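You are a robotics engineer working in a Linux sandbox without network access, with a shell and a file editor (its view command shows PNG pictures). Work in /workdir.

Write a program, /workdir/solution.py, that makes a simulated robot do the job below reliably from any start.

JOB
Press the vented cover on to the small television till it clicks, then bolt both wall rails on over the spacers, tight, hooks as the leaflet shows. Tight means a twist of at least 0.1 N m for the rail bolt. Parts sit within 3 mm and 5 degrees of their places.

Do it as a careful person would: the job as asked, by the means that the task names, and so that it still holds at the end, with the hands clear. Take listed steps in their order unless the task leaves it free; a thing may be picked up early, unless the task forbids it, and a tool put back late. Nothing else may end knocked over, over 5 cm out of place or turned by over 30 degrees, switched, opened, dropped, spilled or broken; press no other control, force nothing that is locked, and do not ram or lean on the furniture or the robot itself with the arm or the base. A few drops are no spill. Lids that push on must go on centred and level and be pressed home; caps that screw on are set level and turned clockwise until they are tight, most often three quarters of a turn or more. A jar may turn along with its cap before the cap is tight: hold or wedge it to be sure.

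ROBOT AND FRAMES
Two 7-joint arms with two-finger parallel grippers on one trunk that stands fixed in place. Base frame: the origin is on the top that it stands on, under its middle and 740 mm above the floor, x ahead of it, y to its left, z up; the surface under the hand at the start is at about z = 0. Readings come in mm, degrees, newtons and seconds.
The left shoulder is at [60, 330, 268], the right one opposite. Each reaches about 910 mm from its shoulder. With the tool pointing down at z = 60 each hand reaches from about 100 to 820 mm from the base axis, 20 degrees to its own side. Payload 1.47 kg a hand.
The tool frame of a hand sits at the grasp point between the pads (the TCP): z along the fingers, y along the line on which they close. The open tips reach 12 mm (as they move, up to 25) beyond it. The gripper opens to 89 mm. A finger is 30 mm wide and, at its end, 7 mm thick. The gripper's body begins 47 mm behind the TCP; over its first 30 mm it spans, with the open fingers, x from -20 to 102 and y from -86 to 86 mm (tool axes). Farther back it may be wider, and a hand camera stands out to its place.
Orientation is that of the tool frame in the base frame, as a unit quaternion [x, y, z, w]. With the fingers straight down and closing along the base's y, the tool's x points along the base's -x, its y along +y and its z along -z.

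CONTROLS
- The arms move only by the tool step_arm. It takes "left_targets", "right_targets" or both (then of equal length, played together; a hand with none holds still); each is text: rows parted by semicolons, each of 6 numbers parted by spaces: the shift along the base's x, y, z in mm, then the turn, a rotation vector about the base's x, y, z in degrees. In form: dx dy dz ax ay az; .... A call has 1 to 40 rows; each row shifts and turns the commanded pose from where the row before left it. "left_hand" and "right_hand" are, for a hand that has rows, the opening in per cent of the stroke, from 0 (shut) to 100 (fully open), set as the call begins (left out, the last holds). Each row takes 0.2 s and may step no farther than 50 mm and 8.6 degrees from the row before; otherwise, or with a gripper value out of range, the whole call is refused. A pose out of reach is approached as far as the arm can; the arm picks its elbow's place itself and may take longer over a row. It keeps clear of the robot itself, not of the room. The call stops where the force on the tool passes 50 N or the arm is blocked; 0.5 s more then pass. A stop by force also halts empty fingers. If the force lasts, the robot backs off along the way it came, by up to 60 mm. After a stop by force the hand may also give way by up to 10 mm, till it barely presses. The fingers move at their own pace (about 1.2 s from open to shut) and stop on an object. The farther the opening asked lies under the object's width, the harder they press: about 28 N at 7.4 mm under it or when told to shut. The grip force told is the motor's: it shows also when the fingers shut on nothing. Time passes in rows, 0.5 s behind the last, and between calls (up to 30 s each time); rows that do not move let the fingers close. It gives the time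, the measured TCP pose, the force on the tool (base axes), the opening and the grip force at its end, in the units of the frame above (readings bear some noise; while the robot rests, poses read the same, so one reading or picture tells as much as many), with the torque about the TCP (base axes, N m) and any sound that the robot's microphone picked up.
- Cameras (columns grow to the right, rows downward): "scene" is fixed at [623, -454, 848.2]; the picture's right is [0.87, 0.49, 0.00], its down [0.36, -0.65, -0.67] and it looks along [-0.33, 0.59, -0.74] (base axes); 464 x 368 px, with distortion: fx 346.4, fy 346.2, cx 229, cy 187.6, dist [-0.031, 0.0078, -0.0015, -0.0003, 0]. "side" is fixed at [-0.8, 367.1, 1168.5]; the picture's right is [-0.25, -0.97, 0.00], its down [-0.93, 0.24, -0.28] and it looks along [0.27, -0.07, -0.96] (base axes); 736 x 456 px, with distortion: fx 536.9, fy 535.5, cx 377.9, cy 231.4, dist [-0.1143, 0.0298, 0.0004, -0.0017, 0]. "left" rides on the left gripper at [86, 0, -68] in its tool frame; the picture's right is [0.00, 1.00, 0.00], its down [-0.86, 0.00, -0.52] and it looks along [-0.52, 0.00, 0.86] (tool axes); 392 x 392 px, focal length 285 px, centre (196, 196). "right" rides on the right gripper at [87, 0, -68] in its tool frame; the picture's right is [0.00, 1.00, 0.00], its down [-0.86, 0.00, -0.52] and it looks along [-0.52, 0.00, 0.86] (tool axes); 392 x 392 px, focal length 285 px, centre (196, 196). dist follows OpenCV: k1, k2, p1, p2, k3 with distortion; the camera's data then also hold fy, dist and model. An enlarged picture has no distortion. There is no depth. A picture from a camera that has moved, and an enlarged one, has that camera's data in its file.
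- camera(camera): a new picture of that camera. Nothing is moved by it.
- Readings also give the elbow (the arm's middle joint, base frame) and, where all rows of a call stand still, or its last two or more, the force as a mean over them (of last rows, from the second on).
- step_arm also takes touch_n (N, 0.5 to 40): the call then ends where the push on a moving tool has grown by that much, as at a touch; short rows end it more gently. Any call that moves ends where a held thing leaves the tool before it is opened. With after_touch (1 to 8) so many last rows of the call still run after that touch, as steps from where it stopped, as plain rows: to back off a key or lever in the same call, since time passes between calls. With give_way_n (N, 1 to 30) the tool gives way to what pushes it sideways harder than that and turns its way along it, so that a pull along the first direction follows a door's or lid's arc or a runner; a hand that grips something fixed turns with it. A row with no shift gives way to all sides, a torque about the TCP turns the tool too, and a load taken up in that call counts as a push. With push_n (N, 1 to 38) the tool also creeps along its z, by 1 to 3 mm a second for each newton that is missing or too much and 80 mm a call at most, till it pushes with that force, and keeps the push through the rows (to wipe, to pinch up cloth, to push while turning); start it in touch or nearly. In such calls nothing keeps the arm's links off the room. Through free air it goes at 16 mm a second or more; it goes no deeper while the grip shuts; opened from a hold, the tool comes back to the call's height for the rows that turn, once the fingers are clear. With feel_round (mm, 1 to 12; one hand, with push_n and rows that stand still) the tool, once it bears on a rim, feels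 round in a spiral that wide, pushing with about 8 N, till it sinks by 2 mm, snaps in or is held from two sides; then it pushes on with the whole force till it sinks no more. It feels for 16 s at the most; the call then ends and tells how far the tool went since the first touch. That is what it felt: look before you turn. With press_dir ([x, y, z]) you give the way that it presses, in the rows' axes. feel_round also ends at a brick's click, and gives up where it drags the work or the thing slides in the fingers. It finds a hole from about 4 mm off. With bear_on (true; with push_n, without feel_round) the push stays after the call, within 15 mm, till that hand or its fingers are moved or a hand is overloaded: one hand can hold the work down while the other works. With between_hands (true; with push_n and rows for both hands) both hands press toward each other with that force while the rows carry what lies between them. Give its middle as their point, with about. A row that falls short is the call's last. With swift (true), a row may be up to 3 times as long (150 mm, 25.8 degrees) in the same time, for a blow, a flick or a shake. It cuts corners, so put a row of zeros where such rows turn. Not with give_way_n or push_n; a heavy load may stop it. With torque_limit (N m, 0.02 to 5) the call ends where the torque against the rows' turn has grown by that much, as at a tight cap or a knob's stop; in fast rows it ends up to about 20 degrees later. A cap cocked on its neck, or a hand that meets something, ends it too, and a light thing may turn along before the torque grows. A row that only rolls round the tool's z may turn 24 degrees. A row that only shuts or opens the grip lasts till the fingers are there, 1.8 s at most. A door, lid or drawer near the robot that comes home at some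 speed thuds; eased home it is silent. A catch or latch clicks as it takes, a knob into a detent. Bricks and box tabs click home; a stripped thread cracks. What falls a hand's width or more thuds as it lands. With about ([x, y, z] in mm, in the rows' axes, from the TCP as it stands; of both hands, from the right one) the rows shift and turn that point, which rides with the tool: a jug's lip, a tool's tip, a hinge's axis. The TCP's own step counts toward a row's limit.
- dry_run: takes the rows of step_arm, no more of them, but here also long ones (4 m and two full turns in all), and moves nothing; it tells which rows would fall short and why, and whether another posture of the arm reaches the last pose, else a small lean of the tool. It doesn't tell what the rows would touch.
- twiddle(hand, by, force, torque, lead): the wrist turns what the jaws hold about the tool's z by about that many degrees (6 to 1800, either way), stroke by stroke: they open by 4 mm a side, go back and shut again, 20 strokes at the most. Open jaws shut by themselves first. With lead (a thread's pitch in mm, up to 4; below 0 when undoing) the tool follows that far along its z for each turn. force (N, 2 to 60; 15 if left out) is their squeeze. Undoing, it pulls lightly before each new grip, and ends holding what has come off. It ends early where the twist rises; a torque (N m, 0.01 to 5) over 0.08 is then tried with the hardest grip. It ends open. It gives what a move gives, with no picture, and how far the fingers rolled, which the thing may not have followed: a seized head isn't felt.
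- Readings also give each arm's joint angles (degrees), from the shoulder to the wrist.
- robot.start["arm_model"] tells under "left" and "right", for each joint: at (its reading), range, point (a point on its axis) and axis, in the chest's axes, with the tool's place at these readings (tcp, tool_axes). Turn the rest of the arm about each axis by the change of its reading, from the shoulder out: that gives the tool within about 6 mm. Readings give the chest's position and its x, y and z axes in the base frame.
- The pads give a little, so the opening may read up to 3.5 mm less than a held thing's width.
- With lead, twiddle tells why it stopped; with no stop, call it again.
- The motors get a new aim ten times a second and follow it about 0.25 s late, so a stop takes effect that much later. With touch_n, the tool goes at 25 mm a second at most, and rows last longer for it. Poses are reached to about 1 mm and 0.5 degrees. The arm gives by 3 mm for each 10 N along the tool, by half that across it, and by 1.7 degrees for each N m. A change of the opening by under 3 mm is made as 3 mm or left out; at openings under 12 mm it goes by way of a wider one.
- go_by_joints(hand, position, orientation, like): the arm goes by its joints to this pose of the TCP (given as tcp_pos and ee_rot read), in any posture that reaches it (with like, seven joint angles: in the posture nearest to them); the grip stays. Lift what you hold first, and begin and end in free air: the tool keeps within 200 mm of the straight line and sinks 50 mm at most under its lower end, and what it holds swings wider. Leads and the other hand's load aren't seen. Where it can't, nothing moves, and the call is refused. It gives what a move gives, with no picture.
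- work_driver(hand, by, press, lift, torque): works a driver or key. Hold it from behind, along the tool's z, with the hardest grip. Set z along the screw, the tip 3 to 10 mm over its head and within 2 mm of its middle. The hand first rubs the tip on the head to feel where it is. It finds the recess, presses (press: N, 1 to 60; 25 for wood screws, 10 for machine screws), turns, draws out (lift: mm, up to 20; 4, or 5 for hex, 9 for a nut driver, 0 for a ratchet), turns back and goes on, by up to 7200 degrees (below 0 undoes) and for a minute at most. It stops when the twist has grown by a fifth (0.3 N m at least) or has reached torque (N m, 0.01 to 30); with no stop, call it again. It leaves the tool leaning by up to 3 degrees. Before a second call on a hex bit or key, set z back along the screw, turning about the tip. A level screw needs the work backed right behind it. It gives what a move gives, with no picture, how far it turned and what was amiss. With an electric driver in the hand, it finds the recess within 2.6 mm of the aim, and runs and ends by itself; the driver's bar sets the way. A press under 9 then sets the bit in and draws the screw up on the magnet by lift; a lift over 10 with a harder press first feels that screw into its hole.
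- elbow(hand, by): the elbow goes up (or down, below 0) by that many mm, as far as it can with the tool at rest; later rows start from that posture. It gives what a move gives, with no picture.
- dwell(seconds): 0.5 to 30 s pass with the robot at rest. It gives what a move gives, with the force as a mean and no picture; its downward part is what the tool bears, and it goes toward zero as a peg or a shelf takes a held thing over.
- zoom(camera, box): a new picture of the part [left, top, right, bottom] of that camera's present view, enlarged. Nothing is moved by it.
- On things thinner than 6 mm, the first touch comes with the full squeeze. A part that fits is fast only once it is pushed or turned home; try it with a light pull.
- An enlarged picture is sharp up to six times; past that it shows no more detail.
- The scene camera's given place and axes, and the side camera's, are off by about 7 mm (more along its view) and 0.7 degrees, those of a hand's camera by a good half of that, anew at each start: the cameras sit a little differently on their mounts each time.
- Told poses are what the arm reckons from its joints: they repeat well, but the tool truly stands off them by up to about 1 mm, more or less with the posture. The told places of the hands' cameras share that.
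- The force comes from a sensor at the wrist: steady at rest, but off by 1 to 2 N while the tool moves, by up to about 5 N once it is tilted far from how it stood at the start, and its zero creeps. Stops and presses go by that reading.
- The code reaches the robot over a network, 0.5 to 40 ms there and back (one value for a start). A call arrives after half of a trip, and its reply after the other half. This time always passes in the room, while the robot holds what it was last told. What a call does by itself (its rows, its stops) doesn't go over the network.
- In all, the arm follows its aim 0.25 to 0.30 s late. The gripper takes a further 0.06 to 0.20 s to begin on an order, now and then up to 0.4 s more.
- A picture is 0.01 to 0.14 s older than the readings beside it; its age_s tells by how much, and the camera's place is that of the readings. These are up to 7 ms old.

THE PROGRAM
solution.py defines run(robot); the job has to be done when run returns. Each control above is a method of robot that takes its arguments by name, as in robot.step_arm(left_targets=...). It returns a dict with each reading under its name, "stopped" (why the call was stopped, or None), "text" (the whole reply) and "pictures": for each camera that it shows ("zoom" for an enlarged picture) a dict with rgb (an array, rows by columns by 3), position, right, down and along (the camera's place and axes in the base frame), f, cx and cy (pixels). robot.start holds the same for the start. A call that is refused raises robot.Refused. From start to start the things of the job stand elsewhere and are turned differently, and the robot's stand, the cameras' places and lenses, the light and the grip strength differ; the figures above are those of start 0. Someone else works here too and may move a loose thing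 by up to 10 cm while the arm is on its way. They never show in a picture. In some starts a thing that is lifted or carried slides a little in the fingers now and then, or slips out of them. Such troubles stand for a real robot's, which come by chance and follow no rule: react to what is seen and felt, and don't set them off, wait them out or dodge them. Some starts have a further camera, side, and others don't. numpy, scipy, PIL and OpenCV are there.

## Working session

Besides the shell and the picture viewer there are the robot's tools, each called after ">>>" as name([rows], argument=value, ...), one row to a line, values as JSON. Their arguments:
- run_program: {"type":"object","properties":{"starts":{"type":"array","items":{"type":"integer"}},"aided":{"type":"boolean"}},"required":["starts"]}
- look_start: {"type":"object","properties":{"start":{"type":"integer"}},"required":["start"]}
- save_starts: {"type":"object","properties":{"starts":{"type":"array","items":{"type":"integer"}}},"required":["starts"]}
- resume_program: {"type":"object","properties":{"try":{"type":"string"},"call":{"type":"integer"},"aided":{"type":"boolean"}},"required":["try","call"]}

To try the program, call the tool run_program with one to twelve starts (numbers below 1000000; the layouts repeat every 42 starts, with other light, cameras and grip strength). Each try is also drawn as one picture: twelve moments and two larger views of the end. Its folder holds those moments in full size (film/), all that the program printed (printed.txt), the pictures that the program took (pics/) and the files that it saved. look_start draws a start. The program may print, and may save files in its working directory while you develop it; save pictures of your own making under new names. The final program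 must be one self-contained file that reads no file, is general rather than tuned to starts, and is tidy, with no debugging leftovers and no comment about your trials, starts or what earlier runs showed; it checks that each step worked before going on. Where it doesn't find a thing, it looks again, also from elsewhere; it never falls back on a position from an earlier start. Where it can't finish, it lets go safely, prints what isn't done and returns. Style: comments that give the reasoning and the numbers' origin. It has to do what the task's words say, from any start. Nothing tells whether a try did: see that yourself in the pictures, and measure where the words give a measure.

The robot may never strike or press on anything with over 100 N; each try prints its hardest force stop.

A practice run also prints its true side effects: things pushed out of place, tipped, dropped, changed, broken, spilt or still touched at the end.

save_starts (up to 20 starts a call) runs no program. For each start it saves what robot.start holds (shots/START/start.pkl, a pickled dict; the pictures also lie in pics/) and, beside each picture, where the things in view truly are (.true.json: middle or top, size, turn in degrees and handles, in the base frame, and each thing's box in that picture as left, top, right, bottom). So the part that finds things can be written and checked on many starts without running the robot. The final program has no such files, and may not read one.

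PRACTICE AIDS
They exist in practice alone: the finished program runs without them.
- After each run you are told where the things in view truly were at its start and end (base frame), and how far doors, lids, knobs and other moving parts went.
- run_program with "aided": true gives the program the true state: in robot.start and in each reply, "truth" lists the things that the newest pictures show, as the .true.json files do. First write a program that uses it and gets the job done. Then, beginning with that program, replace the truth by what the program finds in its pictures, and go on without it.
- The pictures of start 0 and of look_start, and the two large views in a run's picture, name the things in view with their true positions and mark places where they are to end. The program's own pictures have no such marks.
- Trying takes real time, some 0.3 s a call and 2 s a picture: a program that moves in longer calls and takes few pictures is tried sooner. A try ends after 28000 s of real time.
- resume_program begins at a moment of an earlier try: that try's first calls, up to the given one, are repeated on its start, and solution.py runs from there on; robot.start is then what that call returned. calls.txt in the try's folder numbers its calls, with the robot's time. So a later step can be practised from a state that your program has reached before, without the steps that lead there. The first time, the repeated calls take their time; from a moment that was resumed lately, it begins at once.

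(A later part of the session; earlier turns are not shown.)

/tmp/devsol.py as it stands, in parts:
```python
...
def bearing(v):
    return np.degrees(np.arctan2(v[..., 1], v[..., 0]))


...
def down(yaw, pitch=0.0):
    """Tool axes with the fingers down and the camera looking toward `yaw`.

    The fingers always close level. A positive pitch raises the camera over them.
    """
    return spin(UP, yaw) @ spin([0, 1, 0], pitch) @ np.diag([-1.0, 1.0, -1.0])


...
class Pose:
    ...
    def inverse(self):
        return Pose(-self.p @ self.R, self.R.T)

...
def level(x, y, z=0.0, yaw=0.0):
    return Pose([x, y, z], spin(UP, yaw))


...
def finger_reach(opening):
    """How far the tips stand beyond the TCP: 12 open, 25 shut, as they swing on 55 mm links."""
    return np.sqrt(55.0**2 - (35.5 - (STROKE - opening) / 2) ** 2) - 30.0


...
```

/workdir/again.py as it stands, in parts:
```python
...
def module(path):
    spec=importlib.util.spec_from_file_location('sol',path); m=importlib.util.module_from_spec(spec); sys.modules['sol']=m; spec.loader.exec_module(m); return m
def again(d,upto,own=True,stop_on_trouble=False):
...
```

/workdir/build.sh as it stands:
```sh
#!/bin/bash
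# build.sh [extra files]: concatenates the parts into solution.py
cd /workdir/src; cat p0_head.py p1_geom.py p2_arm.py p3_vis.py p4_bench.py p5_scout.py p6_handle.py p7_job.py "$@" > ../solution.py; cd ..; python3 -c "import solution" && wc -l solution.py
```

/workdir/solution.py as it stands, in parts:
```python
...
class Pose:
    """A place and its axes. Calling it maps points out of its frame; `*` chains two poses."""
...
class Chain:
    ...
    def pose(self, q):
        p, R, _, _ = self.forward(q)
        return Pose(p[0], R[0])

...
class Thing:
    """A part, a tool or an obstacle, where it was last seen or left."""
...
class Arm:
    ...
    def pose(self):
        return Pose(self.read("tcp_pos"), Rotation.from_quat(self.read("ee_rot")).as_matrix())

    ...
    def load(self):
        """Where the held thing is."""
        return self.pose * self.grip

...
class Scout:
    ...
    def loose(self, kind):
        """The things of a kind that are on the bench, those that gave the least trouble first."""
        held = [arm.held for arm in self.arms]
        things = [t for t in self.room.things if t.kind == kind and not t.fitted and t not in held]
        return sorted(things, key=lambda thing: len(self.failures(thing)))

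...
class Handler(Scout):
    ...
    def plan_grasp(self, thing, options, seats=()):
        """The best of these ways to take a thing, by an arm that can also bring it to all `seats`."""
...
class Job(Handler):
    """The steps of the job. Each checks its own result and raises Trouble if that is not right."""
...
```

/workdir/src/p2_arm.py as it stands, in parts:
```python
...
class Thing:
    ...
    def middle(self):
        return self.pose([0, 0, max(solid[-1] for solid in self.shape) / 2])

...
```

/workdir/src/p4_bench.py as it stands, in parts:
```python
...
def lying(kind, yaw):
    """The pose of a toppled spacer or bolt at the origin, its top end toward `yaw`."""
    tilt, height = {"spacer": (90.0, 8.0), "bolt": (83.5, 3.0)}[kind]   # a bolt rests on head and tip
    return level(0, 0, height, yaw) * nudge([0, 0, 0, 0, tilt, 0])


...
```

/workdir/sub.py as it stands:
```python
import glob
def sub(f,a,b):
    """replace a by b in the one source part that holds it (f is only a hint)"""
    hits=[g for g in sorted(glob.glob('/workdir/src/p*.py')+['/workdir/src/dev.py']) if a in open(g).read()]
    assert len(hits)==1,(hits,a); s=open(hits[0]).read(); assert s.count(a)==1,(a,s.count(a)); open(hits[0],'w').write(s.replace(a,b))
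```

```bash
cd /workdir && cat src/p4_bench.py
```

```text
# ----------------------------------------------------------------------- finding loose things

def hulls(shot, thing):
    """The outline of each solid of a thing as this camera sees it: (own corners, pixels)."""
    for solid in thing.solids():
        pixels = shot.project(thing.pose(solid)).astype(np.float32)
        order = cv2.convexHull(pixels, clockwise=True, returnPoints=False)[:, 0]
        yield solid[order], pixels[order]


def stencil(shot, thing):
    mask = np.zeros(shot.rgb.shape[:2], np.uint8)
    for _, pixels in hulls(shot, thing):
        cv2.fillConvexPoly(mask, np.round(np.clip(pixels, -2000, 3000) * 8).astype(np.int32), 1, shift=3)
    return mask > 0


def silhouette(shot, thing, spacing):
    """The outline of a thing against the bench, as a light patch."""
    parts = list(hulls(shot, thing))
    edges = []
    for corners, own in parts:
        for start, end in zip(corners, np.roll(corners, -1, 0)):
            inset = (end - start) / (2 * (count := int(norm(end - start) / spacing) + 1))
            for edge in line(start + inset, end - inset * 0.99, 1, count):
                pixel = shot.project(thing.pose(edge[:3])).tolist()
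                if all(other is own or cv2.pointPolygonTest(other, pixel, False) < 0 for _, other in parts):
                    edges.append(edge)
    return np.array(edges)


def rail_slots(polarity, z):
    return np.concatenate([oblong(x, half, 3.5, z, polarity, half / 4) for x, half in ((-50, 6), (0, 20), (50, 6))])


def cover_holes(polarity):
    return np.concatenate([circle(8.5, boss + 23 * UP, polarity, 24) for boss in BOSSES])


def centroid(mask):
    return np.argwhere(mask).mean(0)[::-1]


def overlap(mask, other):
    return (mask & other).sum() / (mask | other).sum()


def lying(kind, yaw):
    """The pose of a toppled spacer or bolt at the origin, its top end toward `yaw`."""
    tilt, height = {"spacer": (90.0, 8.0), "bolt": (83.5, 3.0)}[kind]   # a bolt rests on head and tip
    return level(0, 0, height, yaw) * nudge([0, 0, 0, 0, tilt, 0])


class BenchView:
    """A picture of the bench, in which parts are told from the wood by their colour.

    Wood has log(red / blue) of about 0.6, in shadow too; black, white and steel parts lie some
    0.4 under that whatever the camera's colour cast. `strange` is 0 on wood and 1 on such parts.
    """

    def __init__(self, shot, room):
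        self.shot, self.room = shot, room
        self.logs = np.log(cv2.GaussianBlur(shot.rgb, (0, 0), 1.0) + 6)
        warmth = self.logs[..., 0] - self.logs[..., 2]
        self.ground = shot.on_plane(np.moveaxis(np.indices(warmth.shape)[::-1], 0, -1), 0)
        bench = room.on_bench(self.ground)
        usual = np.clip(np.percentile(warmth[bench], 85), 0.4, 0.9) if bench.any() else 0.6
        wood = (bench & (abs(warmth - usual) < 0.25)).astype(np.float32)
        # The varnish pales where a lamp is mirrored in it, so compare with the wood close by.
        window = (len(warmth) // 5,) * 2
        nearby = (cv2.blur(warmth * wood, window) + 0.02 * (usual - 0.05)) / (cv2.blur(wood, window) + 0.02)
        self.strange = np.clip((nearby - warmth) / 0.38, 0, 1).astype(np.float32)
        yellow = 2 * self.logs[..., 1] - self.logs[..., 0] - self.logs[..., 2]
        self.yellow = (yellow - np.median(yellow[wood > 0] if wood.any() else 0)) * (self.strange < 0.5)

    def is_gone(self, thing):
        """True where bare wood shows in the place of a thing."""
        if thing.kind not in ("cover", "spacer", "rail", "bolt", "other") or not self.shot.shows(thing.middle(), 12):
            return False
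        mask = stencil(self.shot, thing)
        return mask.any() and self.strange[mask].mean() < 0.25

    def refine(self, thing, reach):
        """Fit a thing's outline, leaving it on the bench; gives the pose and how well it agrees."""
        shot = self.shot.showing(100 + 60 * self.strange)
        frame = level(*thing.middle()[:2])
        own = frame.inverse() * thing.pose
        outline = silhouette(shot, thing, 1.5 if thing.small else 5)
        if thing.kind == "rail":    # wood shows through the slots
            outline = np.r_[outline, rail_slots(-1, 1.5)]
        turn = 12 if thing.toppled else 0 if thing.small else 5
        grain = 1.2 if thing.small else 3
        pose, agreement = fit(shot, moved(outline, own), frame, [reach, reach, 0, 0, 0, turn], grain)
        return pose * own, agreement

    def rectangles(self, image, length, width, least, turns):
        """Places where a rectangle is higher in `image` than a band round it, the best first."""
        cell = 3.0
        middle = self.shot.on_plane([len(image) / 2] * 2, 12)
        half = cell * int(min(520, 0.9 * norm(middle - self.shot.camera.p)) / cell)
        view, places = self.shot.plan(level(*middle), half, cell, image.astype(np.float32))
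        known = np.isfinite(view)
        steps = np.arange(-42, 43) * cell
        best, best_yaw = np.zeros(view.shape), np.zeros(view.shape)
        for yaw in np.arange(0, turns, 3):
            c, s = np.cos(np.radians(yaw)), np.sin(np.radians(yaw))
            out = np.maximum(abs(steps[:, None] * c + steps * s) - length / 2,
                             abs(steps * c - steps[:, None] * s) - width / 2)
            score = (mean_over(np.where(known, view, 0), out < -2)
                     - mean_over(np.where(known, view, 0.5 * least), (out > 3) & (out < 12)))
            best_yaw[score > best], best = yaw, np.maximum(best, score)
        best *= self.room.on_bench(places) & (prism_gaps(places, self.room.furniture()) > 0)
        while best.max() > least:
            at = np.unravel_index(best.argmax(), best.shape)
            yield level(*places[at][:2], 0, best_yaw[at])
            u, v, _ = np.moveaxis(level(*places[at], best_yaw[at]).inverse()(places), -1, 0)
            best[(abs(u) < length) & (abs(v) < width)] = 0

    def lightness(self, pose, place, half):
        """The log brightness over a small level square on a thing; NaN where it is out of sight.

        Wood counts as black, so that the bench beyond a part is not taken for a label or a hook.
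        """
        view, _ = self.shot.plan(pose * Pose(place), half, 1.0, self.logs[..., 1] * (self.strange > 0.35))
        return view + (np.nan if self.shot.is_behind_finger(pose(place)) else 0)

    def covers(self):
        """The cover; of its four possible turns the right one has the white bar code at x = -63."""
        for pose in self.rectangles(self.strange, 165, 165, 0.55, 90):
            turns = [pose * level(0, 0, 0, yaw) for yaw in (0, 90, 180, 270)]
            # A sheen makes a whole patch light, a label only its lightest part.
            patches = [self.lightness(turn, [-56, 0, 23], 15) for turn in turns]
            labels = np.percentile(patches, 96, axis=(1, 2)) - 0.4 * np.percentile(patches, 60, axis=(1, 2))
            if np.isfinite(labels).all() and labels.max() > np.sort(labels)[-2] + 0.15:
                pose, agreement = self.refine(Thing("cover", turns[labels.argmax()]), 14)
                if agreement > 0.55:
                    yield Thing("cover", pose)

    def hook(self, pose):
        """1 where a rail's steel hook shows at the end of its x, -1 where it is missing, else 0.

        A glint on the black floor can be as light, but has no sharp edge; a light thing beyond
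        the rail's end has one, but is wider.
        """
        view = self.lightness(pose, [90, 0, 26], 24)
        along, across = view[:, 16:33].mean(1), view[20:29].mean(0)
        top, edge = along[20:29].mean(), (along[13:22] - along[8:17]).max()
        floor = np.fmin(*(self.lightness(pose, [x, 0, 2], 5).mean() for x in (-32, 32)))
        return int(top > floor + 0.5 and edge > 0.4 and top > across[[2, -3]].max() + 0.3) - int(top < floor + 0.25)

    def rails(self):
        for pose in self.rectangles(self.strange, 200, 36, 0.55, 180):
            fits = [self.refine(Thing("rail", pose * level(0, 0, 0, yaw)), 21) for yaw in (0, 180)]
            votes = self.hook(fits[0][0]) - self.hook(fits[1][0])
            pose, agreement = fits[votes < 0]
            if votes and agreement > 0.7:
                yield Thing("rail", pose, votes=abs(votes))

    def bolt_blocks(self):
        """The bolts' wooden block: yellower than the bench, with four dark holes 34 mm apart."""
        def holes(radius):
            return np.array([circle(radius, [x, 0, 18], -1, 16) for x in (-51, -17, 17, 51)])

        for pose in self.rectangles(self.yellow, 136, 32, 0.03, 180):
            pose, _ = fit(self.shot, holes(3).reshape(-1, 7), pose, [10, 9, 0, 0, 0, 4], 1.5)
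            pit, rim = (self.shot.sample(self.shot.project(pose(holes(radius)[..., :3])), self.logs[..., 0])
                        for radius in (0.5, 6))
            if (rim.min(1) > pit.mean(1) + 0.25).all():
                yield Thing("bolt block", pose)

    def drivers(self):
        """The electric driver, by the white cross on its blue top, and the block it stands in."""
        blueness = np.minimum(self.logs[..., 2] - self.logs[..., 0], (self.logs[..., 2] - self.logs[..., 1]) / 0.6)
        for least in (0.55, 0.35, 0.2):     # a lamp mirrored in the top pales it
            blue = blueness > least
            marks, _ = ndimage.label(ndimage.binary_fill_holes(blue) & ~blue)
            for mark in np.flatnonzero(np.bincount(marks.ravel())[1:] > 20) + 1:
                points = self.shot.on_plane(np.argwhere(marks == mark)[:, ::-1], DRIVER_TOP)
                middle = points.mean(0)
                arms = (points - middle) @ [1, 1j, 0]
                fourfold = (arms**4).sum() / (abs(arms) ** 4).sum()
                ring = self.shot.project(middle + circle(14, 0, 0)[None, :, :3])
                # Black things look blue in a cold light, and their grain has all sorts of shapes,
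                # so the cross has also to be lighter than its ring by more than any grain.
                red = self.shot.rgb[..., 0]
                if (4 < abs(arms).max() < 11 and abs(fourfold) > 0.3 and self.room.on_bench(middle)
                        and self.shot.sample(ring, blue.astype(np.float32)).mean() > 0.95
                        and red[marks == mark].mean() > 1.2 * self.shot.sample(ring, red).mean() + 15):
                    # The block's long side faces the one who works here.
                    yaw = wrap(np.degrees(np.angle(fourfold)) / 4, 90) + 90
                    return [Thing("driver", level(*middle[:2], DRIVER_TOP - 220, yaw))]
        return []

    def patches(self, strange):
        """The patches of a mask that lie on the open bench: (mask, middle, area in square mm)."""
        labels, _ = ndimage.label(strange)
        rim = np.r_[labels[0], labels[-1], labels[:, 0], labels[:, -1]]
        for label in np.setdiff1d(np.flatnonzero(np.bincount(labels.ravel()) > 25), np.r_[0, rim]):
            mask = ndimage.binary_fill_holes(labels == label)
            middle = self.shot.on_plane(centroid(mask), 12)
            if self.room.on_bench(middle, 5) and prism_gaps(middle, self.room.furniture()) > 0:
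                yield mask, middle, mask.sum() * self.shot.pixel_size(middle) ** 2

    def bore(self, thing):
        """From -1 to 1: how clearly a spacer's dark bore shows where it should; 0 if seen edge-on."""
        eye = thing.pose.inverse()(self.shot.camera.p) - 7 * UP
        if thing.kind != "spacer" or abs(eye[2]) < 0.3 * norm(eye):
            return 0.0
        rings = thing.pose([circle(radius, 14 * UP * (eye[2] > 0), 0)[:, :3] for radius in (1.5, 5.6)])
        hole, face = self.shot.sample(self.shot.project(rings), self.logs[..., 1]).mean(1)
        return np.clip(np.nan_to_num((face - hole) / 0.1 - 1), -1, 1)

    def identify(self, mask, hidden=None):
        """The spacer or bolt whose silhouette covers a patch best, and how well.

        What is partly `hidden` is taken to stand: too little of it shows to tell otherwise.
        """
        guesses = [Thing(kind, level(0, 0)) for kind in ("spacer", "bolt")]
        if hidden is None:
            hidden = np.False_
            guesses += [Thing("spacer", lying("spacer", yaw)) for yaw in range(0, 180, 10)]
            guesses += [Thing("bolt", lying("bolt", yaw)) for yaw in range(0, 360, 10)]
        aim, scores = centroid(mask), []
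        for guess in guesses:
            z = guess.middle()[2]
            place = self.shot.on_plane(aim, z)
            guess.pose = guess.pose.shifted(place - guess.middle())
            guess.pose = guess.pose.shifted(place - self.shot.on_plane(centroid(stencil(self.shot, guess)), z))
            # Things stand until they are upset, and a spacer's outline is much alike either way.
            scores.append(overlap(stencil(self.shot, guess) & ~hidden, mask)
                          + 0.03 * (not guess.toppled) + 0.05 * self.bore(guess))
        return guesses[np.argmax(scores)], max(scores)

    def huddled(self):
        """Spacers and bolts that touch something large, which is what a 40 mm disc fits into."""
        strange, size = self.strange > 0.5, self.shot.pixel_size(self.ground)
        core = ndimage.distance_transform_edt(strange) * size > 20
        large = core.any() & (ndimage.distance_transform_edt(~core) * size < 20.5)
        for thing in self.room.things:
            if thing.kind in ("rail", "cover"):
                large |= ndimage.binary_dilation(stencil(self.shot, thing), iterations=2)
        beside = ndimage.binary_dilation(large, iterations=3)
        for mask, middle, area in self.patches(ndimage.binary_opening(strange & ~large, iterations=2)):
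            if 60 < area < 520 and beside[mask].any() and not self.shot.is_behind_finger(middle):
                thing, _ = self.identify(mask, large)
                thing.pose, agreement = self.refine(thing, 5)
                # The corner of a box passes one of these two tests at most.
                if agreement > 0.62 and overlap(stencil(self.shot, thing) & ~large, mask) > 0.78:
                    yield thing

    def things(self):
        """All that is recognised here; what else lies clear of the rest is an obstacle."""
        found = [*self.covers(), *self.rails(), *self.bolt_blocks(), *self.drivers()]
        taken = np.zeros(self.strange.shape, bool)
        for thing in found + [t for t in self.room.things if t.kind in ("driver", "tool block")]:
            taken |= stencil(self.shot, thing)
        for mask, _, area in self.patches(self.strange > 0.5):
            if taken[mask].mean() > 0.2 or area < 60:
                continue
            thing, score = self.identify(mask) if area < 520 else (None, 0)
            if score < 0.72:
                points = self.shot.on_plane(np.argwhere(mask)[:, ::-1], 12)[:, :2]
                (x, y), (length, width), yaw = cv2.minAreaRect(points.astype(np.float32))
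                if max(length, width) > 260 or min(length, width) > 60:
                    continue
                thing = Thing("other", level(x, y, 0, yaw), [(0, 0, length / 2, width / 2, 0, 0, 32)])
            found.append(thing)
        return found + [thing for thing in self.huddled() if not taken[stencil(self.shot, thing)].all()]


def edges_on_set(shot, thing):
    """The outline by which a part shows against the set's dark grey back."""
    eye = thing.pose.inverse()(shot.camera.p)
    if thing.kind == "cover":       # its holes, its label and its rim
        return np.r_[pierced(cover_holes(-1), eye, 2), oblong(-54.5, 16, 28, 23, 1, 2), oblong(0, 80, 85, 23, 0, 6)]
    outline = silhouette(shot, thing, 5 if thing.kind == "rail" else 1.5)
    if thing.kind == "rail":        # black, but at some angles it shines
        outline[:, 6] = 0
        return np.r_[outline, pierced(rail_slots(0, 2), eye, 2), oblong(90, 10, 15, 26, 1, 1.5)]
    if thing.kind == "spacer" and abs(eye[2]) > 0.5 * norm(eye):
        return np.r_[outline, circle(3.2, 14 * UP * (eye[2] > 0), -1, 16)]
    return outline


def refine_on_set(shots, thing, spans, grain, axis=UP):
    """Fit a part to such edges, turning it about its middle; the z of `spans` lies along `axis`."""
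    heading = spin(UP, bearing(thing.pose.R[:, 1]) - 90)
    frame = Pose(thing.middle(), Rotation.align_vectors([axis], [UP])[0].as_matrix() @ heading)
    own = frame.inverse() * thing.pose
    # A round part has no roll to tell, and one that stands no turn at all.
    leans = thing.pose.tilt > 1
    free = [1, 1, 1, 0, leans, leans] if thing.small else 1
    views = [(shot, moved(edges_on_set(shot, thing), own)) for shot in shots]
    pose, agreement = fit_views(views, frame, np.multiply(spans, free), grain)
    return replace(thing, pose=pose * own), agreement


def blanked(shot, things):
    """The picture without these things."""
    rgb = shot.rgb.copy()
    for thing in things:
        rgb[ndimage.binary_dilation(stencil(shot, thing), iterations=2)] = np.nan
    return replace(shot, rgb=rgb)


def find_fallen(shots, kind, place):
    """A part within 120 mm of a place, at any height and slant, or None.

    The first picture is from straight above, where height and slant make little difference, and
    gives the place and turn. The others then give the rest.
    """
    # A small part may stand, lean or lie. A large one looks larger on the cover than on the set's back.
    small = kind in ("spacer", "bolt")
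    poses = [nudge([0, 0, 0, 0, tilt, 0]) for tilt in (0, 45, 90)] if small else [Pose(z * UP) for z in (0, 35)]
    starts = [Thing(kind, pose.shifted(place), on_set=True) for pose in poses]
    grain, tried = 1.6 if small else 5.0, []
    for _ in range(3):
        above, matches = blanked(shots[0], tried), []
        for thing in starts:
            thing, _ = refine_on_set([above], thing, [120, 120, 0, 0, 0, 180], grain)
            tried.append(thing)
            for _ in range(2):
                thing, _ = refine_on_set(shots, thing, [0, 0, 45, 30, 30, 0], grain, above.camera.p - thing.middle())
                thing, _ = refine_on_set(shots, thing, [2 * grain, 2 * grain, 2 * grain, 5, 5, 5], grain)
            matches.append(refine_on_set(shots, thing, [1, 1, 1, 2, 2, 2], grain / 2))
            note("fallen", kind, round(matches[-1][1], 2), matches[-1][0].middle().round(1), round(bearing(matches[-1][0].pose.R[:, 1])), round(matches[-1][0].pose.tilt))
        thing, agreement = max(matches, key=lambda match: match[1])
        if agreement > (0.78 if kind == "bolt" else 0.7):   # any light strip is two thirds of a bolt
            return thing
    return None
```

```bash
cd /workdir && cat src/p5_scout.py; cat /tmp/a.py; cat again.py; cat final.py
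```

```text
# -------------------------------------------------------------------------------- looking round

NEEDED = {"cover": 1, "spacer": 4, "rail": 2, "bolt": 4, "driver": 1}
# What shows from above at a boss as the work goes on is always a light ring or spot:
# (height, inner radius, outer radius). Of a spacer under a rail only a patch shows in the slot.
MARKS = {"boss": (BOSS_TOP, 2.6, 8.25), "spacer": (69.0, 3.2, 8.0), "rail": (69.0, 0, 5.5),
         "bolt": (80.0, 0, 5.5), "tight": (75.0, 0, 5.5)}


class Scout:
    """Finds the set and the parts, and keeps the picture of the room up to date."""

    def __init__(self, robot):
        self.link, self.room = Link(robot), Room()
        self.arms = [Arm(self.link, side, self.room) for side in ("right", "left")]
        self.arms[0].other, self.arms[1].other = self.arms[::-1]
        self.stages = ["boss"] * 4      # how far the work is at each boss
        self.tops = BOSSES.copy()       # where each spacer was seen on the set
        self.lost_at = None             # where a part was last missed
        self.failed = []                # (place, arm, tool pose) of grasps that did not work

    def go(self, arm, q):
        arm.other.park()
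        arm.travel(q)

    def view(self, arms, target, distance, turns=range(0, 360, 30), pitches=(20, 0)):
        """Point a camera at a place; `turns` count from the line from the arm's base to it."""
        options = []
        for arm in arms:
            turn, pitch = grid(turns, pitches)
            q, costs = arm.postures(*viewpoints(target, distance, bearing(target - arm.base) + turn, pitch))
            costs += abs(pitch - pitches[0]) / 20 + abs(q - arm.q).max(1) / 200 + 2 * arm.parked
            options += [(cost, arm, posture) for cost, posture in zip(costs, q) if np.isfinite(cost)]
        for _, arm, q in sorted(options, key=lambda option: option[0])[:3]:
            with suppress(Trouble):
                self.go(arm, q)
                return arm
        raise Trouble("no camera can be brought there")

    def find_tv(self):
        """Find the set by its circuit board and bosses, from high over the bench."""
        arm = self.arms[0]
        for y in (0, -150, 120, -60):
            with suppress(Trouble):
                self.view([arm], np.array([350.0, y, 0]), 640, (150, 180, 210), (31, 20))
            board = find_board(arm.picture([0, 0, PICTURE, PICTURE]))
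            if board is not None:
                frame = level(*board[:2], BOSS_TOP)
                scores, places = ring_scores(arm.look(frame.p, 230), frame, 110, *MARKS["boss"][1:])
                # The set lies as in the leaflet's view from above, its foot toward the robot.
                square, score = find_square([scores] * 4, places, range(-30, 31))
                if score > 0.4:
                    self.room.tv = square * level(0, 0, -BOSS_TOP)
                    arm.other.parked = False
                    return
        raise Trouble("the television was not found")

    def calibrate(self, arm):
        """Look at the bosses from all round: the camera's true mounting makes the views agree."""
        top, shots = self.room.tv([0, 0, BOSS_TOP]), []
        # Turning the hand shows the mount's shift; changing slant and distance tells it from its tilt.
        for turn, pitch, distance, aside in [
                (330, 25, 250, 60), (280, 0, 190, 0), (240, 20, 280, -80), (180, -12, 200, 0),
                (180, 10, 260, 80), (130, 25, 200, 0), (90, -5, 260, -70), (30, 15, 200, 0)]:
            target = top + spin(UP, bearing(top - arm.base) + turn) @ [0, aside, 0]
            with suppress(Trouble):
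                self.view([arm], target, distance, [turn], (pitch, pitch / 2, 0))
                shots.append(arm.look(top, 190))
        for rough in (True, False):
            sightings = []
            for shot in shots:
                square = self.room.tv * level(0, 0, BOSS_TOP)
                if rough:   # the mount is least sure along the view, which changes the square's size
                    maps = [ring_scores(shot, square.shifted(z * UP), 90, *MARKS["boss"][1:])
                            for z in range(-18, 19, 6)]
                    square, _ = max((find_square([scores] * 4, places, range(-3, 4)) for scores, places in maps),
                                    key=lambda result: result[1])
                for i, boss in enumerate(BOSSES):
                    reach = 3.5 if rough else 1.5
                    pose, agreement = fit(shot, BOSS, square * Pose(boss), [reach, reach, 0, 0, 0, 0], 1.0)
                    if agreement > 0.6:
                        sightings.append((shot, i, shot.project(pose.p)))
            if len(sightings) < 14:     # of 32; fewer cannot be trusted to fix ten unknowns
                raise Trouble(f"the {arm.side} camera does not see the bosses")
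            arm.camera_error, self.room.tv, spread = calibrate(sightings, self.room.tv)
        note("cal", arm.side, len(sightings), round(spread, 2), "err", arm.camera_error.round(3).tolist(), "tv", np.r_[self.room.tv.p, self.room.tv.yaw].round(2).tolist())
        if spread > 1.0:    # more than the error of the arm's told poses
            raise Trouble(f"the {arm.side} camera's views do not agree")

    def mark(self, boss, stage=None):
        """Where the mark at a boss ought to be."""
        return self.room.tv(BOSSES[boss] + MARKS[stage or self.stages[boss]][0] * UP)

    def find_mark(self, arm, boss, stage=None, reach=4.0):
        """Where it is, as this arm's camera sees it from here; None if it is not within reach."""
        stage = stage or self.stages[boss]
        place = self.mark(boss, stage)
        shot = arm.look(place, 26 + 2 * reach)
        if stage == "rail":
            found = (find_slot(shot, Pose(place, self.room.tv.R)) or (None, None))[1]
        else:
            found = find_ring(shot, place, *MARKS[stage][1:], reach)
        note("mark", boss, stage, None if found is None else (found - place)[:2].round(1))
        return found

    def find_tv_again(self):
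        """Measure the set anew after it has been shifted; what is fitted to it has gone along."""
        old = self.room.tv
        for distance, half in ((300, 90), (480, 180)):
            arm = self.view([a for a in self.arms if not a.held], old([0, 0, 70]), distance, pitches=(31, 20))
            shot = arm.panorama()
            maps = [ring_scores(shot, old * level(0, 0, height), half, inner, outer)
                    for height, inner, outer in map(MARKS.get, self.stages)]
            square, _ = find_square([scores for scores, _ in maps], maps[0][1], np.arange(-20, 20, 0.5))
            self.room.tv = level(*square.p[:2], 0, square.yaw)
            seen = [(boss, place) for boss in range(4) if (place := self.find_mark(arm, boss)) is not None]
            note("again", len(seen), (self.room.tv.p - old.p).round(1), round(self.room.tv.yaw - old.yaw, 1))
            if len(seen) >= 3:
                self.room.tv = match(BOSSES[[boss for boss, _ in seen]], np.array([place for _, place in seen]))
                for thing in self.room.things:
                    if thing.fitted:
                        thing.pose = self.room.tv * old.inverse() * thing.pose
                return
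            self.room.tv = old
        raise Trouble("the television was not found again")

    def failures(self, thing):
        return [(arm, tool) for place, arm, tool in self.failed if norm(place - thing.middle()) < 15]

    def loose(self, kind):
        """The things of a kind that are on the bench, those that gave the least trouble first."""
        held = [arm.held for arm in self.arms]
        things = [t for t in self.room.things if t.kind == kind and not t.fitted and t not in held]
        return sorted(things, key=lambda thing: len(self.failures(thing)))

    def scan(self, shot, close_up=False):
        """Bring the list of things up to date with a picture of the bench."""
        view, things = BenchView(shot, self.room), self.room.things
        fixed = [arm.held for arm in self.arms] + [t for t in things if t.fitted]
        things[:] = [t for t in things if t in fixed or t.on_set or not view.is_gone(t)]
        for new in view.things():
            new.certain = close_up
            near = 16 if new.small else 25
            same = [t for t in things if t not in fixed and t.kind != "tool block"
                    and (t.kind == "driver") == (new.kind == "driver")
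                    and norm((t.middle() - new.middle())[:2]) < (near if t.kind == new.kind else 12)]
            if new.kind == "other":
                known = [p for t in things for p in t.prisms()]
                if not known or prism_gaps(new.pose.p, known) > 8:
                    things.append(new)
            elif same:
                old = same[0]
                if old.on_set:
                    continue
                # From afar or aslant a part that stands can seem to lie.
                doubtful = new.toppled and not old.toppled and old.kind != "other"
                votes = new.votes + old.votes * np.sign(old.pose.R[:, 0] @ new.pose.R[:, 0])
                old.votes = abs(votes)
                settled = old.certain and norm((old.middle() - new.middle())[:2]) < 5
                if votes >= 0 and (close_up or not (doubtful or settled)):
                    old.kind, old.pose, old.shape, old.certain = new.kind, new.pose, new.shape, close_up
            else:
                if new.kind in ("driver", "cover", "bolt block"):      # there is but one
                    gone = (new.kind, "tool block") if new.kind == "driver" else (new.kind,)
                    things[:] = [t for t in things if t.kind not in gone or t in fixed]
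                things.append(new)
                if new.kind == "driver":
                    things.append(Thing("tool block", new.pose * level(0, 0, -6)))
        return view

    def has_all(self, *kinds):
        return all(sum(thing.kind == kind for thing in self.room.things) >= NEEDED[kind] for kind in kinds)

    def survey(self, kinds, near=None, looks=14):
        """Look over the bench, each time at what is least seen, till no part of these kinds is missing."""
        tv = self.room.tv
        cells = tv(np.column_stack(grid(range(-360, 360, 24), range(-600, 601, 24), [0.0])))
        standing = self.room.furniture() + self.arms[0].column() + self.arms[1].column()
        cells = cells[self.room.on_bench(cells) & (prism_gaps(cells + UP, standing) > 0)]
        weights = np.ones(len(cells)) if near is None else 0.03 + np.exp(-norm((cells - near)[:, :2]) / 90)
        lookouts = []
        for arm in self.arms:
            x, y, turn, height, pitch = grid(range(160, 560, 120), range(-420, 421, 140),
                                             (90, 180, 270), (400, 540), (31, 12))
            targets = np.c_[x, tv.p[1] + y, 0 * x]
            p, R = viewpoints(targets, height, bearing(targets - arm.base) + turn, pitch)
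            q, costs = arm.postures(p, R, [0])
            for i in np.flatnonzero(costs < 3):
                u, v, depth = arm.camera(Pose(p[i], R[i])).inverse()(cells).T
                u, v = abs(u / depth), v / depth    # the view spans 0.69; the fingers hide its lower corners
                lookouts.append((arm, q[i], costs[i], (u < 0.6) & (abs(v) < 0.6) & ((v < 0.15) | (u < 0.3))))
        for _ in range(looks):
            if self.has_all(*kinds):
                return
            gains = [weights[seen].sum() / (1 + 0.1 * cost + 0.5 * arm.parked + abs(q - arm.q).max() / 1000)
                     for arm, q, cost, seen in lookouts]
            arm, q, _, seen = lookouts.pop(int(np.argmax(gains)))
            with suppress(Trouble):
                self.go(arm, q)
                view = self.scan(arm.panorama())
                bare = view.shot.sample(view.shot.project(cells[None]), view.strange)[0] < 0.5
                weights[seen] *= np.where(bare[seen], 0.15, 0.5)
                note("survey", arm.side, arm.pose.p.round(), {k: len(self.loose(k)) for k in (*NEEDED, "bolt block", "other")})

    def search_set(self, kind, near):
        """Look for a part on the set and its mat, where its colour does not tell it."""
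        place = self.room.tv(np.clip(self.room.tv.inverse()(near), [-110, -200, 35], [110, 200, 35]))
        arm = self.view(self.arms, place, 400, pitches=(31, 25))
        shots = [arm.panorama()]
        for side in (-1, 1):
            with suppress(Trouble):
                shots.append(self.view([arm], place, 330, side * np.arange(60, 180, 30), (0, 10)).panorama())
        known = [thing for thing in self.room.things if thing.kind == kind]
        if len(shots) > 1 and (thing := find_fallen([blanked(shot, known) for shot in shots], kind, place)):
            self.room.things.append(thing)

    def find_lost(self, kind):
        """Look for a missing part, first where it was last had and then everywhere."""
        near = self.room.tv.p if self.lost_at is None else self.lost_at
        self.survey([kind], near, looks=1)
        for place in (near, self.room.tv([0, 120, 0]), self.room.tv([0, -120, 0])):
            if not self.has_all(kind) and kind != "driver" and norm((place - self.room.tv.p)[:2]) < 380:
                with suppress(Trouble):
                    self.search_set(kind, place)
            self.survey([kind], near, looks=5)


import sys; sys.path.insert(0,'/workdir')
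from again import *
import pickle
m,job=again('runs/052_start346',610)
for t in job.loose('bolt')+job.loose('other')+job.loose('spacer'): print(t.kind,t.middle().round(1),round(t.pose.tilt),round(m.bearing(t.pose.R[:,2])),t.on_set,t.certain)
print([l for l in m.LOG if l[0]>516 and l[1] in('fallen','survey')][:14])
t=job.loose('bolt')[0]
for name in ('lying_grips','righting_grips'):
    o=list(getattr(m,name)(t)); p,R=m.stack([t.pose*x[0] for x in o])
    for arm in job.arms:
        print(name,arm.side,[round(float(job.plan_approach(arm,t,p[i:i+1],R[i:i+1],o[i][2])[1][0]),1) for i in range(len(o))])
print(job.room.tv.p)
arm=job.arms[0]
print('R',t.pose.R.round(2).tolist())
for tool,w,op,c in m.lying_grips(t):
    T=t.pose*tool
    if not m.by_its_ends(tool.inverse()): continue
    q,ok=arm.chain.postures(T.p[None],T.R[None])
    hb=m.hand_balls(op); cen=T(hb[:,:3]); g=m.prism_gaps(cen,job.room.prisms([t]))-hb[:,3]
    print(ok,T.R[:,2].round(2),T.R[:,0].round(1),g.min().round(1),g.argmin(),cen[g.argmin()].round(1), arm.gaps(q,opening=op,ignore=[t],snug=True,with_other=False).round(1))
"""replays a recorded run through the Job offline: job=again(dir, upto_call[, module])"""
import importlib.util,sys,numpy as np,cv2
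from rec import load
class End(BaseException): pass
class Refused(Exception): pass
class Fake:
    Refused=Refused
    def __init__(s,d,upto): s.start,s.log=load(d); s.n=0; s.upto=upto
    def __getattr__(s,name):
        def call(**kw):
            if s.n>=min(s.upto,len(s.log)): raise End()
            n,k,r=s.log[s.n]; s.n+=1
            if n!=name: print('DIVERGED at',s.n,n,name); raise End()
            if isinstance(r,str): raise Refused(r)
            r=dict(r); r['pictures']={c:dict(p,rgb=cv2.imdecode(p['rgb'],1)) for c,p in r.get('pictures',{}).items()}
            return r
        return call
def module(path):
    spec=importlib.util.spec_from_file_location('sol',path); m=importlib.util.module_from_spec(spec); sys.modules['sol']=m; spec.loader.exec_module(m); return m
def again(d,upto,own=True,stop_on_trouble=False):
    m=module(d+'/solution.py' if own else 'solution.py'); m.peek=lambda a:None
    f=Fake(d,upto); job=m.Job(f)
    def note(*a):
        m.LOG.append((f.n,*a))
        if stop_on_trouble and f.n>=upto and str(a[0]).startswith('TROUBLE'): raise End()
    m.note=note
    try: job.run()
    except End: pass
    return m,job
"""builds the final solution.py: src without the note()/peek() lines, then a few lint checks"""
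import ast,re,glob,collections
text=''.join(open(f).read() for f in sorted(glob.glob('src/p[0-7]_*.py')))
lines=[l for l in text.split('\n') if not re.match(r'\s*(note|peek)\(',l)]
text=re.sub(r'\n{4,}','\n\n\n','\n'.join(lines)).rstrip()+'\n'
open('solution.py','w').write(text); tree=ast.parse(text)
for i,l in enumerate(text.split('\n'),1):
    if len(l)>120: print('long',i,len(l))
    if l!=l.rstrip(): print('trailing',i)
for f in ast.walk(tree):
    if isinstance(f,ast.FunctionDef):
        load={n.id for n in ast.walk(f) if isinstance(n,ast.Name) and isinstance(n.ctx,ast.Load)}
        for n in ast.walk(f):
            name=n.id if isinstance(n,ast.Name) and isinstance(n.ctx,ast.Store) else n.arg if isinstance(n,ast.arg) else None
            if name and name not in load and name not in('_','self'): print('unused',f.name,name,n.lineno)
words=collections.Counter(re.findall(r'\w+',text))
for n in ast.walk(tree):
    names=[n.name] if isinstance(n,(ast.FunctionDef,ast.ClassDef)) else [a.asname or a.name for a in n.names] if isinstance(n,(ast.Import,ast.ImportFrom)) else [t.id for t in n.targets if isinstance(t,ast.Name) and t.id.isupper()] if isinstance(n,ast.Assign) else []
    for x in names:
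        if words[x]<2 and not x.startswith('__'): print('never used',x)
print(re.findall(r'(?i).*\b(?:note|peek|truth|trial|debug|todo)\b.*',text), len(text.split('\n')),'lines')
```

```bash
cd /workdir && cat > /tmp/b.py <<'EOF'
import sys; sys.path.insert(0,'/workdir')
from again import *
import pickle, dataclasses
cur=module('solution.py')
def state(d,n):
    m,job=again(d,n)
    return dict(tv=(job.room.tv.p,job.room.tv.R),
      things=[(t.kind,t.pose.p,t.pose.R,t.shape,t.fitted,t.certain,t.on_set) for t in job.room.things],
      readings={k:v for k,v in job.link.readings.items() if k!='pictures'}, start={k:v for k,v in job.link.robot.start.items() if k!='pictures'})
out={'346':state('runs/052_start346',610),'337':state('runs/051_start337',385)}
pickle.dump(out,open('/tmp/lie.pkl','wb'))
for k,s in out.items():
    print(k,[(t[0],t[1].round(1),round(float(np.degrees(np.arccos(t[2][2,2])))),t[4],t[6]) for t in s['things'] if t[0] in('bolt','other')])
EOF
time timeout 560 python3 /tmp/b.py
```

```text
346 [('bolt', array([299.3,  60.5,  54. ]), 0, True, False), ('bolt', array([400. ,  59.6,  54. ]), 0, True, False), ('other', array([574.7, 472.1,   0. ]), 0, False, False), ('bolt', array([299.9, 159.7,  54. ]), 0, True, False), ('bolt', array([202.9,  -9.8,   5.7]), 90, False, True)]
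337 [('bolt', array([299.9, 160. ,  54. ]), 0, True, False), ('bolt', array([399.9, 160.6,  54. ]), 0, True, False), ('bolt', array([298.5, 259.4,  54. ]), 0, True, False), ('other', array([539.2, 580.4,   0. ]), 0, False, False), ('bolt', array([87.9, 51. ,  3. ]), 84, False, False)]
real	3m44.906s
user	3m45.831s
sys	0m4.071s
```

```bash
cd /workdir && cat > /tmp/c.py <<'EOF'
import sys; sys.path.insert(0,'/workdir')
from again import *
import pickle
m=module('solution.py'); m.note=lambda *a:None
S=pickle.load(open('/tmp/lie.pkl','rb'))
class R:
    Refused=Refused
def mk(s):
    r=R(); r.start=s['start']; job=m.Job(r); job.link.readings.update(s['readings'])
    job.room.tv=m.Pose(*s['tv']); job.room.surveyed=True
    for k,p,Rm,sh,f,c,o in s['things']: job.room.things.append(m.Thing(k,m.Pose(p,Rm),sh,f,c,o))
    return job
for k,s in S.items():
    job=mk(s); t=job.loose('bolt')[0]
    print(k,'tv',job.room.tv.p.round(1),round(job.room.tv.yaw,1),t.pose.R.round(2).tolist())
    g=job.plan_grasp(t,[o for w in (m.righting_grips,m.lying_grips) for o in w(t)])
    print(k,None if g is None else (g.arm.side,g.width,(t.pose*g.tool).p.round(1),(t.pose*g.tool).R.round(2).tolist()))
EOF
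python3 /tmp/c.py
```

```text
346 tv [350.1 108.9   0. ] -0.3 [[0.0, 1.0, 0.05], [-0.0, 0.05, -1.0], [-1.0, 0.0, 0.0]]
346 None
337 tv [349.3 209.9   0. ] 0.2 [[0.02, 0.98, 0.17], [-0.11, 0.17, -0.98], [-0.99, 0.0, 0.11]]
337 ('right', 26, array([85.1, 37.3, 29.2]), [[0.95, 0.17, -0.25], [0.17, -0.98, -0.04], [-0.26, 0.0, -0.97]])
```

```bash
cd /workdir && cat >> /tmp/c.py <<'EOF'
import numpy as np
from itertools import product
def lg(thing,corner,pitches):
    thickness, thickest, length = {"spacer": (16, 7, 14), "bolt": (11, 24, 26)}[thing.kind]
    for yaw, pitch in product([0, 90, 180, 270], pitches):
        width, x, cost = (length, length / 2, 16) if yaw % 180 else (thickness, thickest, 10)
        R = m.down(yaw, pitch)
        on_pad = [-np.sign(pitch) * corner, 0, m.finger_reach(width)]
        tool = m.Pose([x, 0, 1.3 + (15-corner) * abs(R[2, 0])] - R @ on_pad, R)
        yield m.lying(thing.kind, 0).inverse() * tool, width, width + 10, cost + abs(pitch) / 8
job=mk(S['346']); t=job.loose('bolt')[0]
print('middle',t.middle(), 'mat edge x', job.room.tv([-140,0,0]))
for corner in (12,13,13.5,14):
    g=job.plan_grasp(t,list(lg(t,corner,[0,15,-15,30,-30,45])))
    print(corner,None if g is None else (g.arm.side,g.width,(t.pose*g.tool).p.round(1),(t.pose*g.tool).R.round(2).tolist()))
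t.pose=m.level(*t.pose.p[:2])*m.lying('bolt',m.bearing(t.pose.R[:,2]))
for corner in (12,13,13.5,14):
    g=job.plan_grasp(t,list(lg(t,corner,[0,15,-15,30,-30,45])))
    print('snapped',corner,None if g is None else (g.arm.side,g.width,(t.pose*g.tool).p.round(1),(t.pose*g.tool).R.round(2).tolist()))
EOF
python3 /tmp/c.py
```

```text
346 tv [350.1 108.9   0. ] -0.3 [[0.0, 1.0, 0.05], [-0.0, 0.05, -1.0], [-1.0, 0.0, 0.0]]
346 None
337 tv [349.3 209.9   0. ] 0.2 [[0.02, 0.98, 0.17], [-0.11, 0.17, -0.98], [-0.99, 0.0, 0.11]]
337 ('right', 26, array([85.1, 37.3, 29.2]), [[0.95, 0.17, -0.25], [0.17, -0.98, -0.04], [-0.26, 0.0, -0.97]])
middle [203.51190018 -22.75814121   5.74471174] mat edge x [210.11090513 109.71077545   0.        ]
12 None
13 ('left', 26, array([197.5, -25.8,  30.3]), [[-0.96, -0.05, -0.26], [-0.07, 0.99, 0.09], [0.26, 0.11, -0.96]])
13.5 ('left', 26, array([197. , -25.9,  30.3]), [[-0.96, -0.05, -0.26], [-0.07, 0.99, 0.09], [0.26, 0.11, -0.96]])
14 ('left', 26, array([196.6, -25.9,  30.3]), [[-0.96, -0.05, -0.26], [-0.07, 0.99, 0.09], [0.26, 0.11, -0.96]])
snapped 12 None
snapped 13 ('right', 26, array([197.4, -23. ,  29.2]), [[0.96, 0.05, -0.26], [0.04, -1.0, -0.01], [-0.26, 0.0, -0.97]])
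snapped 13.5 ('right', 26, array([196.9, -23.1,  29.2]), [[0.96, 0.05, -0.26], [0.04, -1.0, -0.01], [-0.26, 0.0, -0.97]])
snapped 14 ('right', 26, array([196.4, -23.1,  29.2]), [[-0.96, -0.05, -0.26], [-0.04, 1.0, -0.01], [0.26, -0.0, -0.97]])
```

```bash
cd /workdir && cat > /tmp/e.py <<'EOF'
from sub import sub
sub('', '''    It is held by its thickest place or, where it lies alongside something, by its ends.
    """''', '''    It is held by its thickest place or, where it lies alongside something, by its ends. Leaning
    pads take it 2 mm from their lowest corner, which stays 1.3 mm over the bench.
    """''')
sub('', '''        on_pad = [-np.sign(pitch) * 12, 0, finger_reach(width)]
        tool = Pose([x, 0, 1.3 + 3 * abs(R[2, 0])] - R @ on_pad, R)''', '''        on_pad = [-np.sign(pitch) * 13, 0, finger_reach(width)]
        tool = Pose([x, 0, 1.3 + 2 * abs(R[2, 0])] - R @ on_pad, R)''')
EOF
PYTHONPATH=/workdir python3 /tmp/e.py && ./build.sh dev.py && python3 /tmp/c.py | head -4; cat summ.py; cat fin.py
```

```text
2300 solution.py
346 tv [350.1 108.9   0. ] -0.3 [[0.0, 1.0, 0.05], [-0.0, 0.05, -1.0], [-1.0, 0.0, 0.0]]
346 ('left', 26, array([197.5, -25.8,  30.3]), [[-0.96, -0.05, -0.26], [-0.07, 0.99, 0.09], [0.26, 0.11, -0.96]])
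337 tv [349.3 209.9   0. ] 0.2 [[0.02, 0.98, 0.17], [-0.11, 0.17, -0.98], [-0.99, 0.0, 0.11]]
337 ('right', 26, array([84.1, 37.2, 29.2]), [[0.95, 0.17, -0.25], [0.17, -0.98, -0.04], [-0.26, 0.0, -0.97]])
"""summ.py runs/021*: compact account of unusual events in the notes"""
import sys,re,numpy as np
def nums(s): return [float(x) for x in re.findall(r'-?\d+\.?\d*(?:e-?\d+)?',s)]
for d in sys.argv[1:]:
    out=[]
    try: L=open(d+'/notes.txt').read().splitlines()
    except FileNotFoundError: continue
    for l in L:
        n,t=l.split(' ',1); t=t.strip(); v=nums(t)
        if t.startswith('TROUBLE'): out.append(f'{n}!{t[8:]}')
        elif t.startswith('in hand'):
            if v[0]==1 and (abs(v[3])>2 or abs(v[4])>3 or v[5]<0.5) or v[0]==0 and (abs(v[1])>1.6 or v[5]<0.5): out.append(f'{n} {t[3:]}')
        elif t.startswith('peek'):
            if len(v)>=3 and (max(map(abs,v[:2]))>1.9 or abs(v[2])>2.5 or len(v)>4 and abs(v[3]-v[4])>2.5): out.append(f'{n} {t}')
        elif 'felt' in t or 'touch 2' in t or t.startswith(('again',)): out.append(f'{n} {t}')
        elif t.startswith('rail error'):
            if len(v)<3 or abs(v[0])>1.2 or abs(v[1])+abs(v[2])*.87>1.0: out.append(f'{n} {t}')
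        elif t.startswith('drive'):
            if v[1]<2.5 or max(map(abs,v[2:4]))>1.8 or 'click' not in t: out.append(f'{n} {t[:110]}')
        elif t.startswith('mark'):
            if 'None' in t or max(map(abs,v[1:]))>1.8: out.append(f'{n} {t}')
        elif t.startswith('cover ') and 'touch' not in t and ('False' in t): out.append(f'{n} {t}')
        elif t.startswith('cal') and (v[1]>0.35 or v[0]<22): out.append(f'{n} {t[:70]}')
        elif t.startswith('home') and abs(v[0])>4: out.append(f'{n} {t[:12]}')
    print(d[5:],'calls',L[-1].split()[0],'|',' | '.join(re.sub(r'\s+',' ',o) for o in out))
"""fin.py runs/036*: last true height of each bolt as seen by the driver hand"""
import sys,ast
for d in sys.argv[1:]:
    last={}
    for l in open(d+'/notes.txt'):
        w=l.split(' ',2)
        if w[1]=='bolts':
            for b in ast.literal_eval(w[2]):
                if b[2]>40: last[(round(b[0]/50),round((b[1]-10)/50))]=b[2]
    z=sorted(last.values())
    if z!=[62]*4: print(d[5:],last)
```

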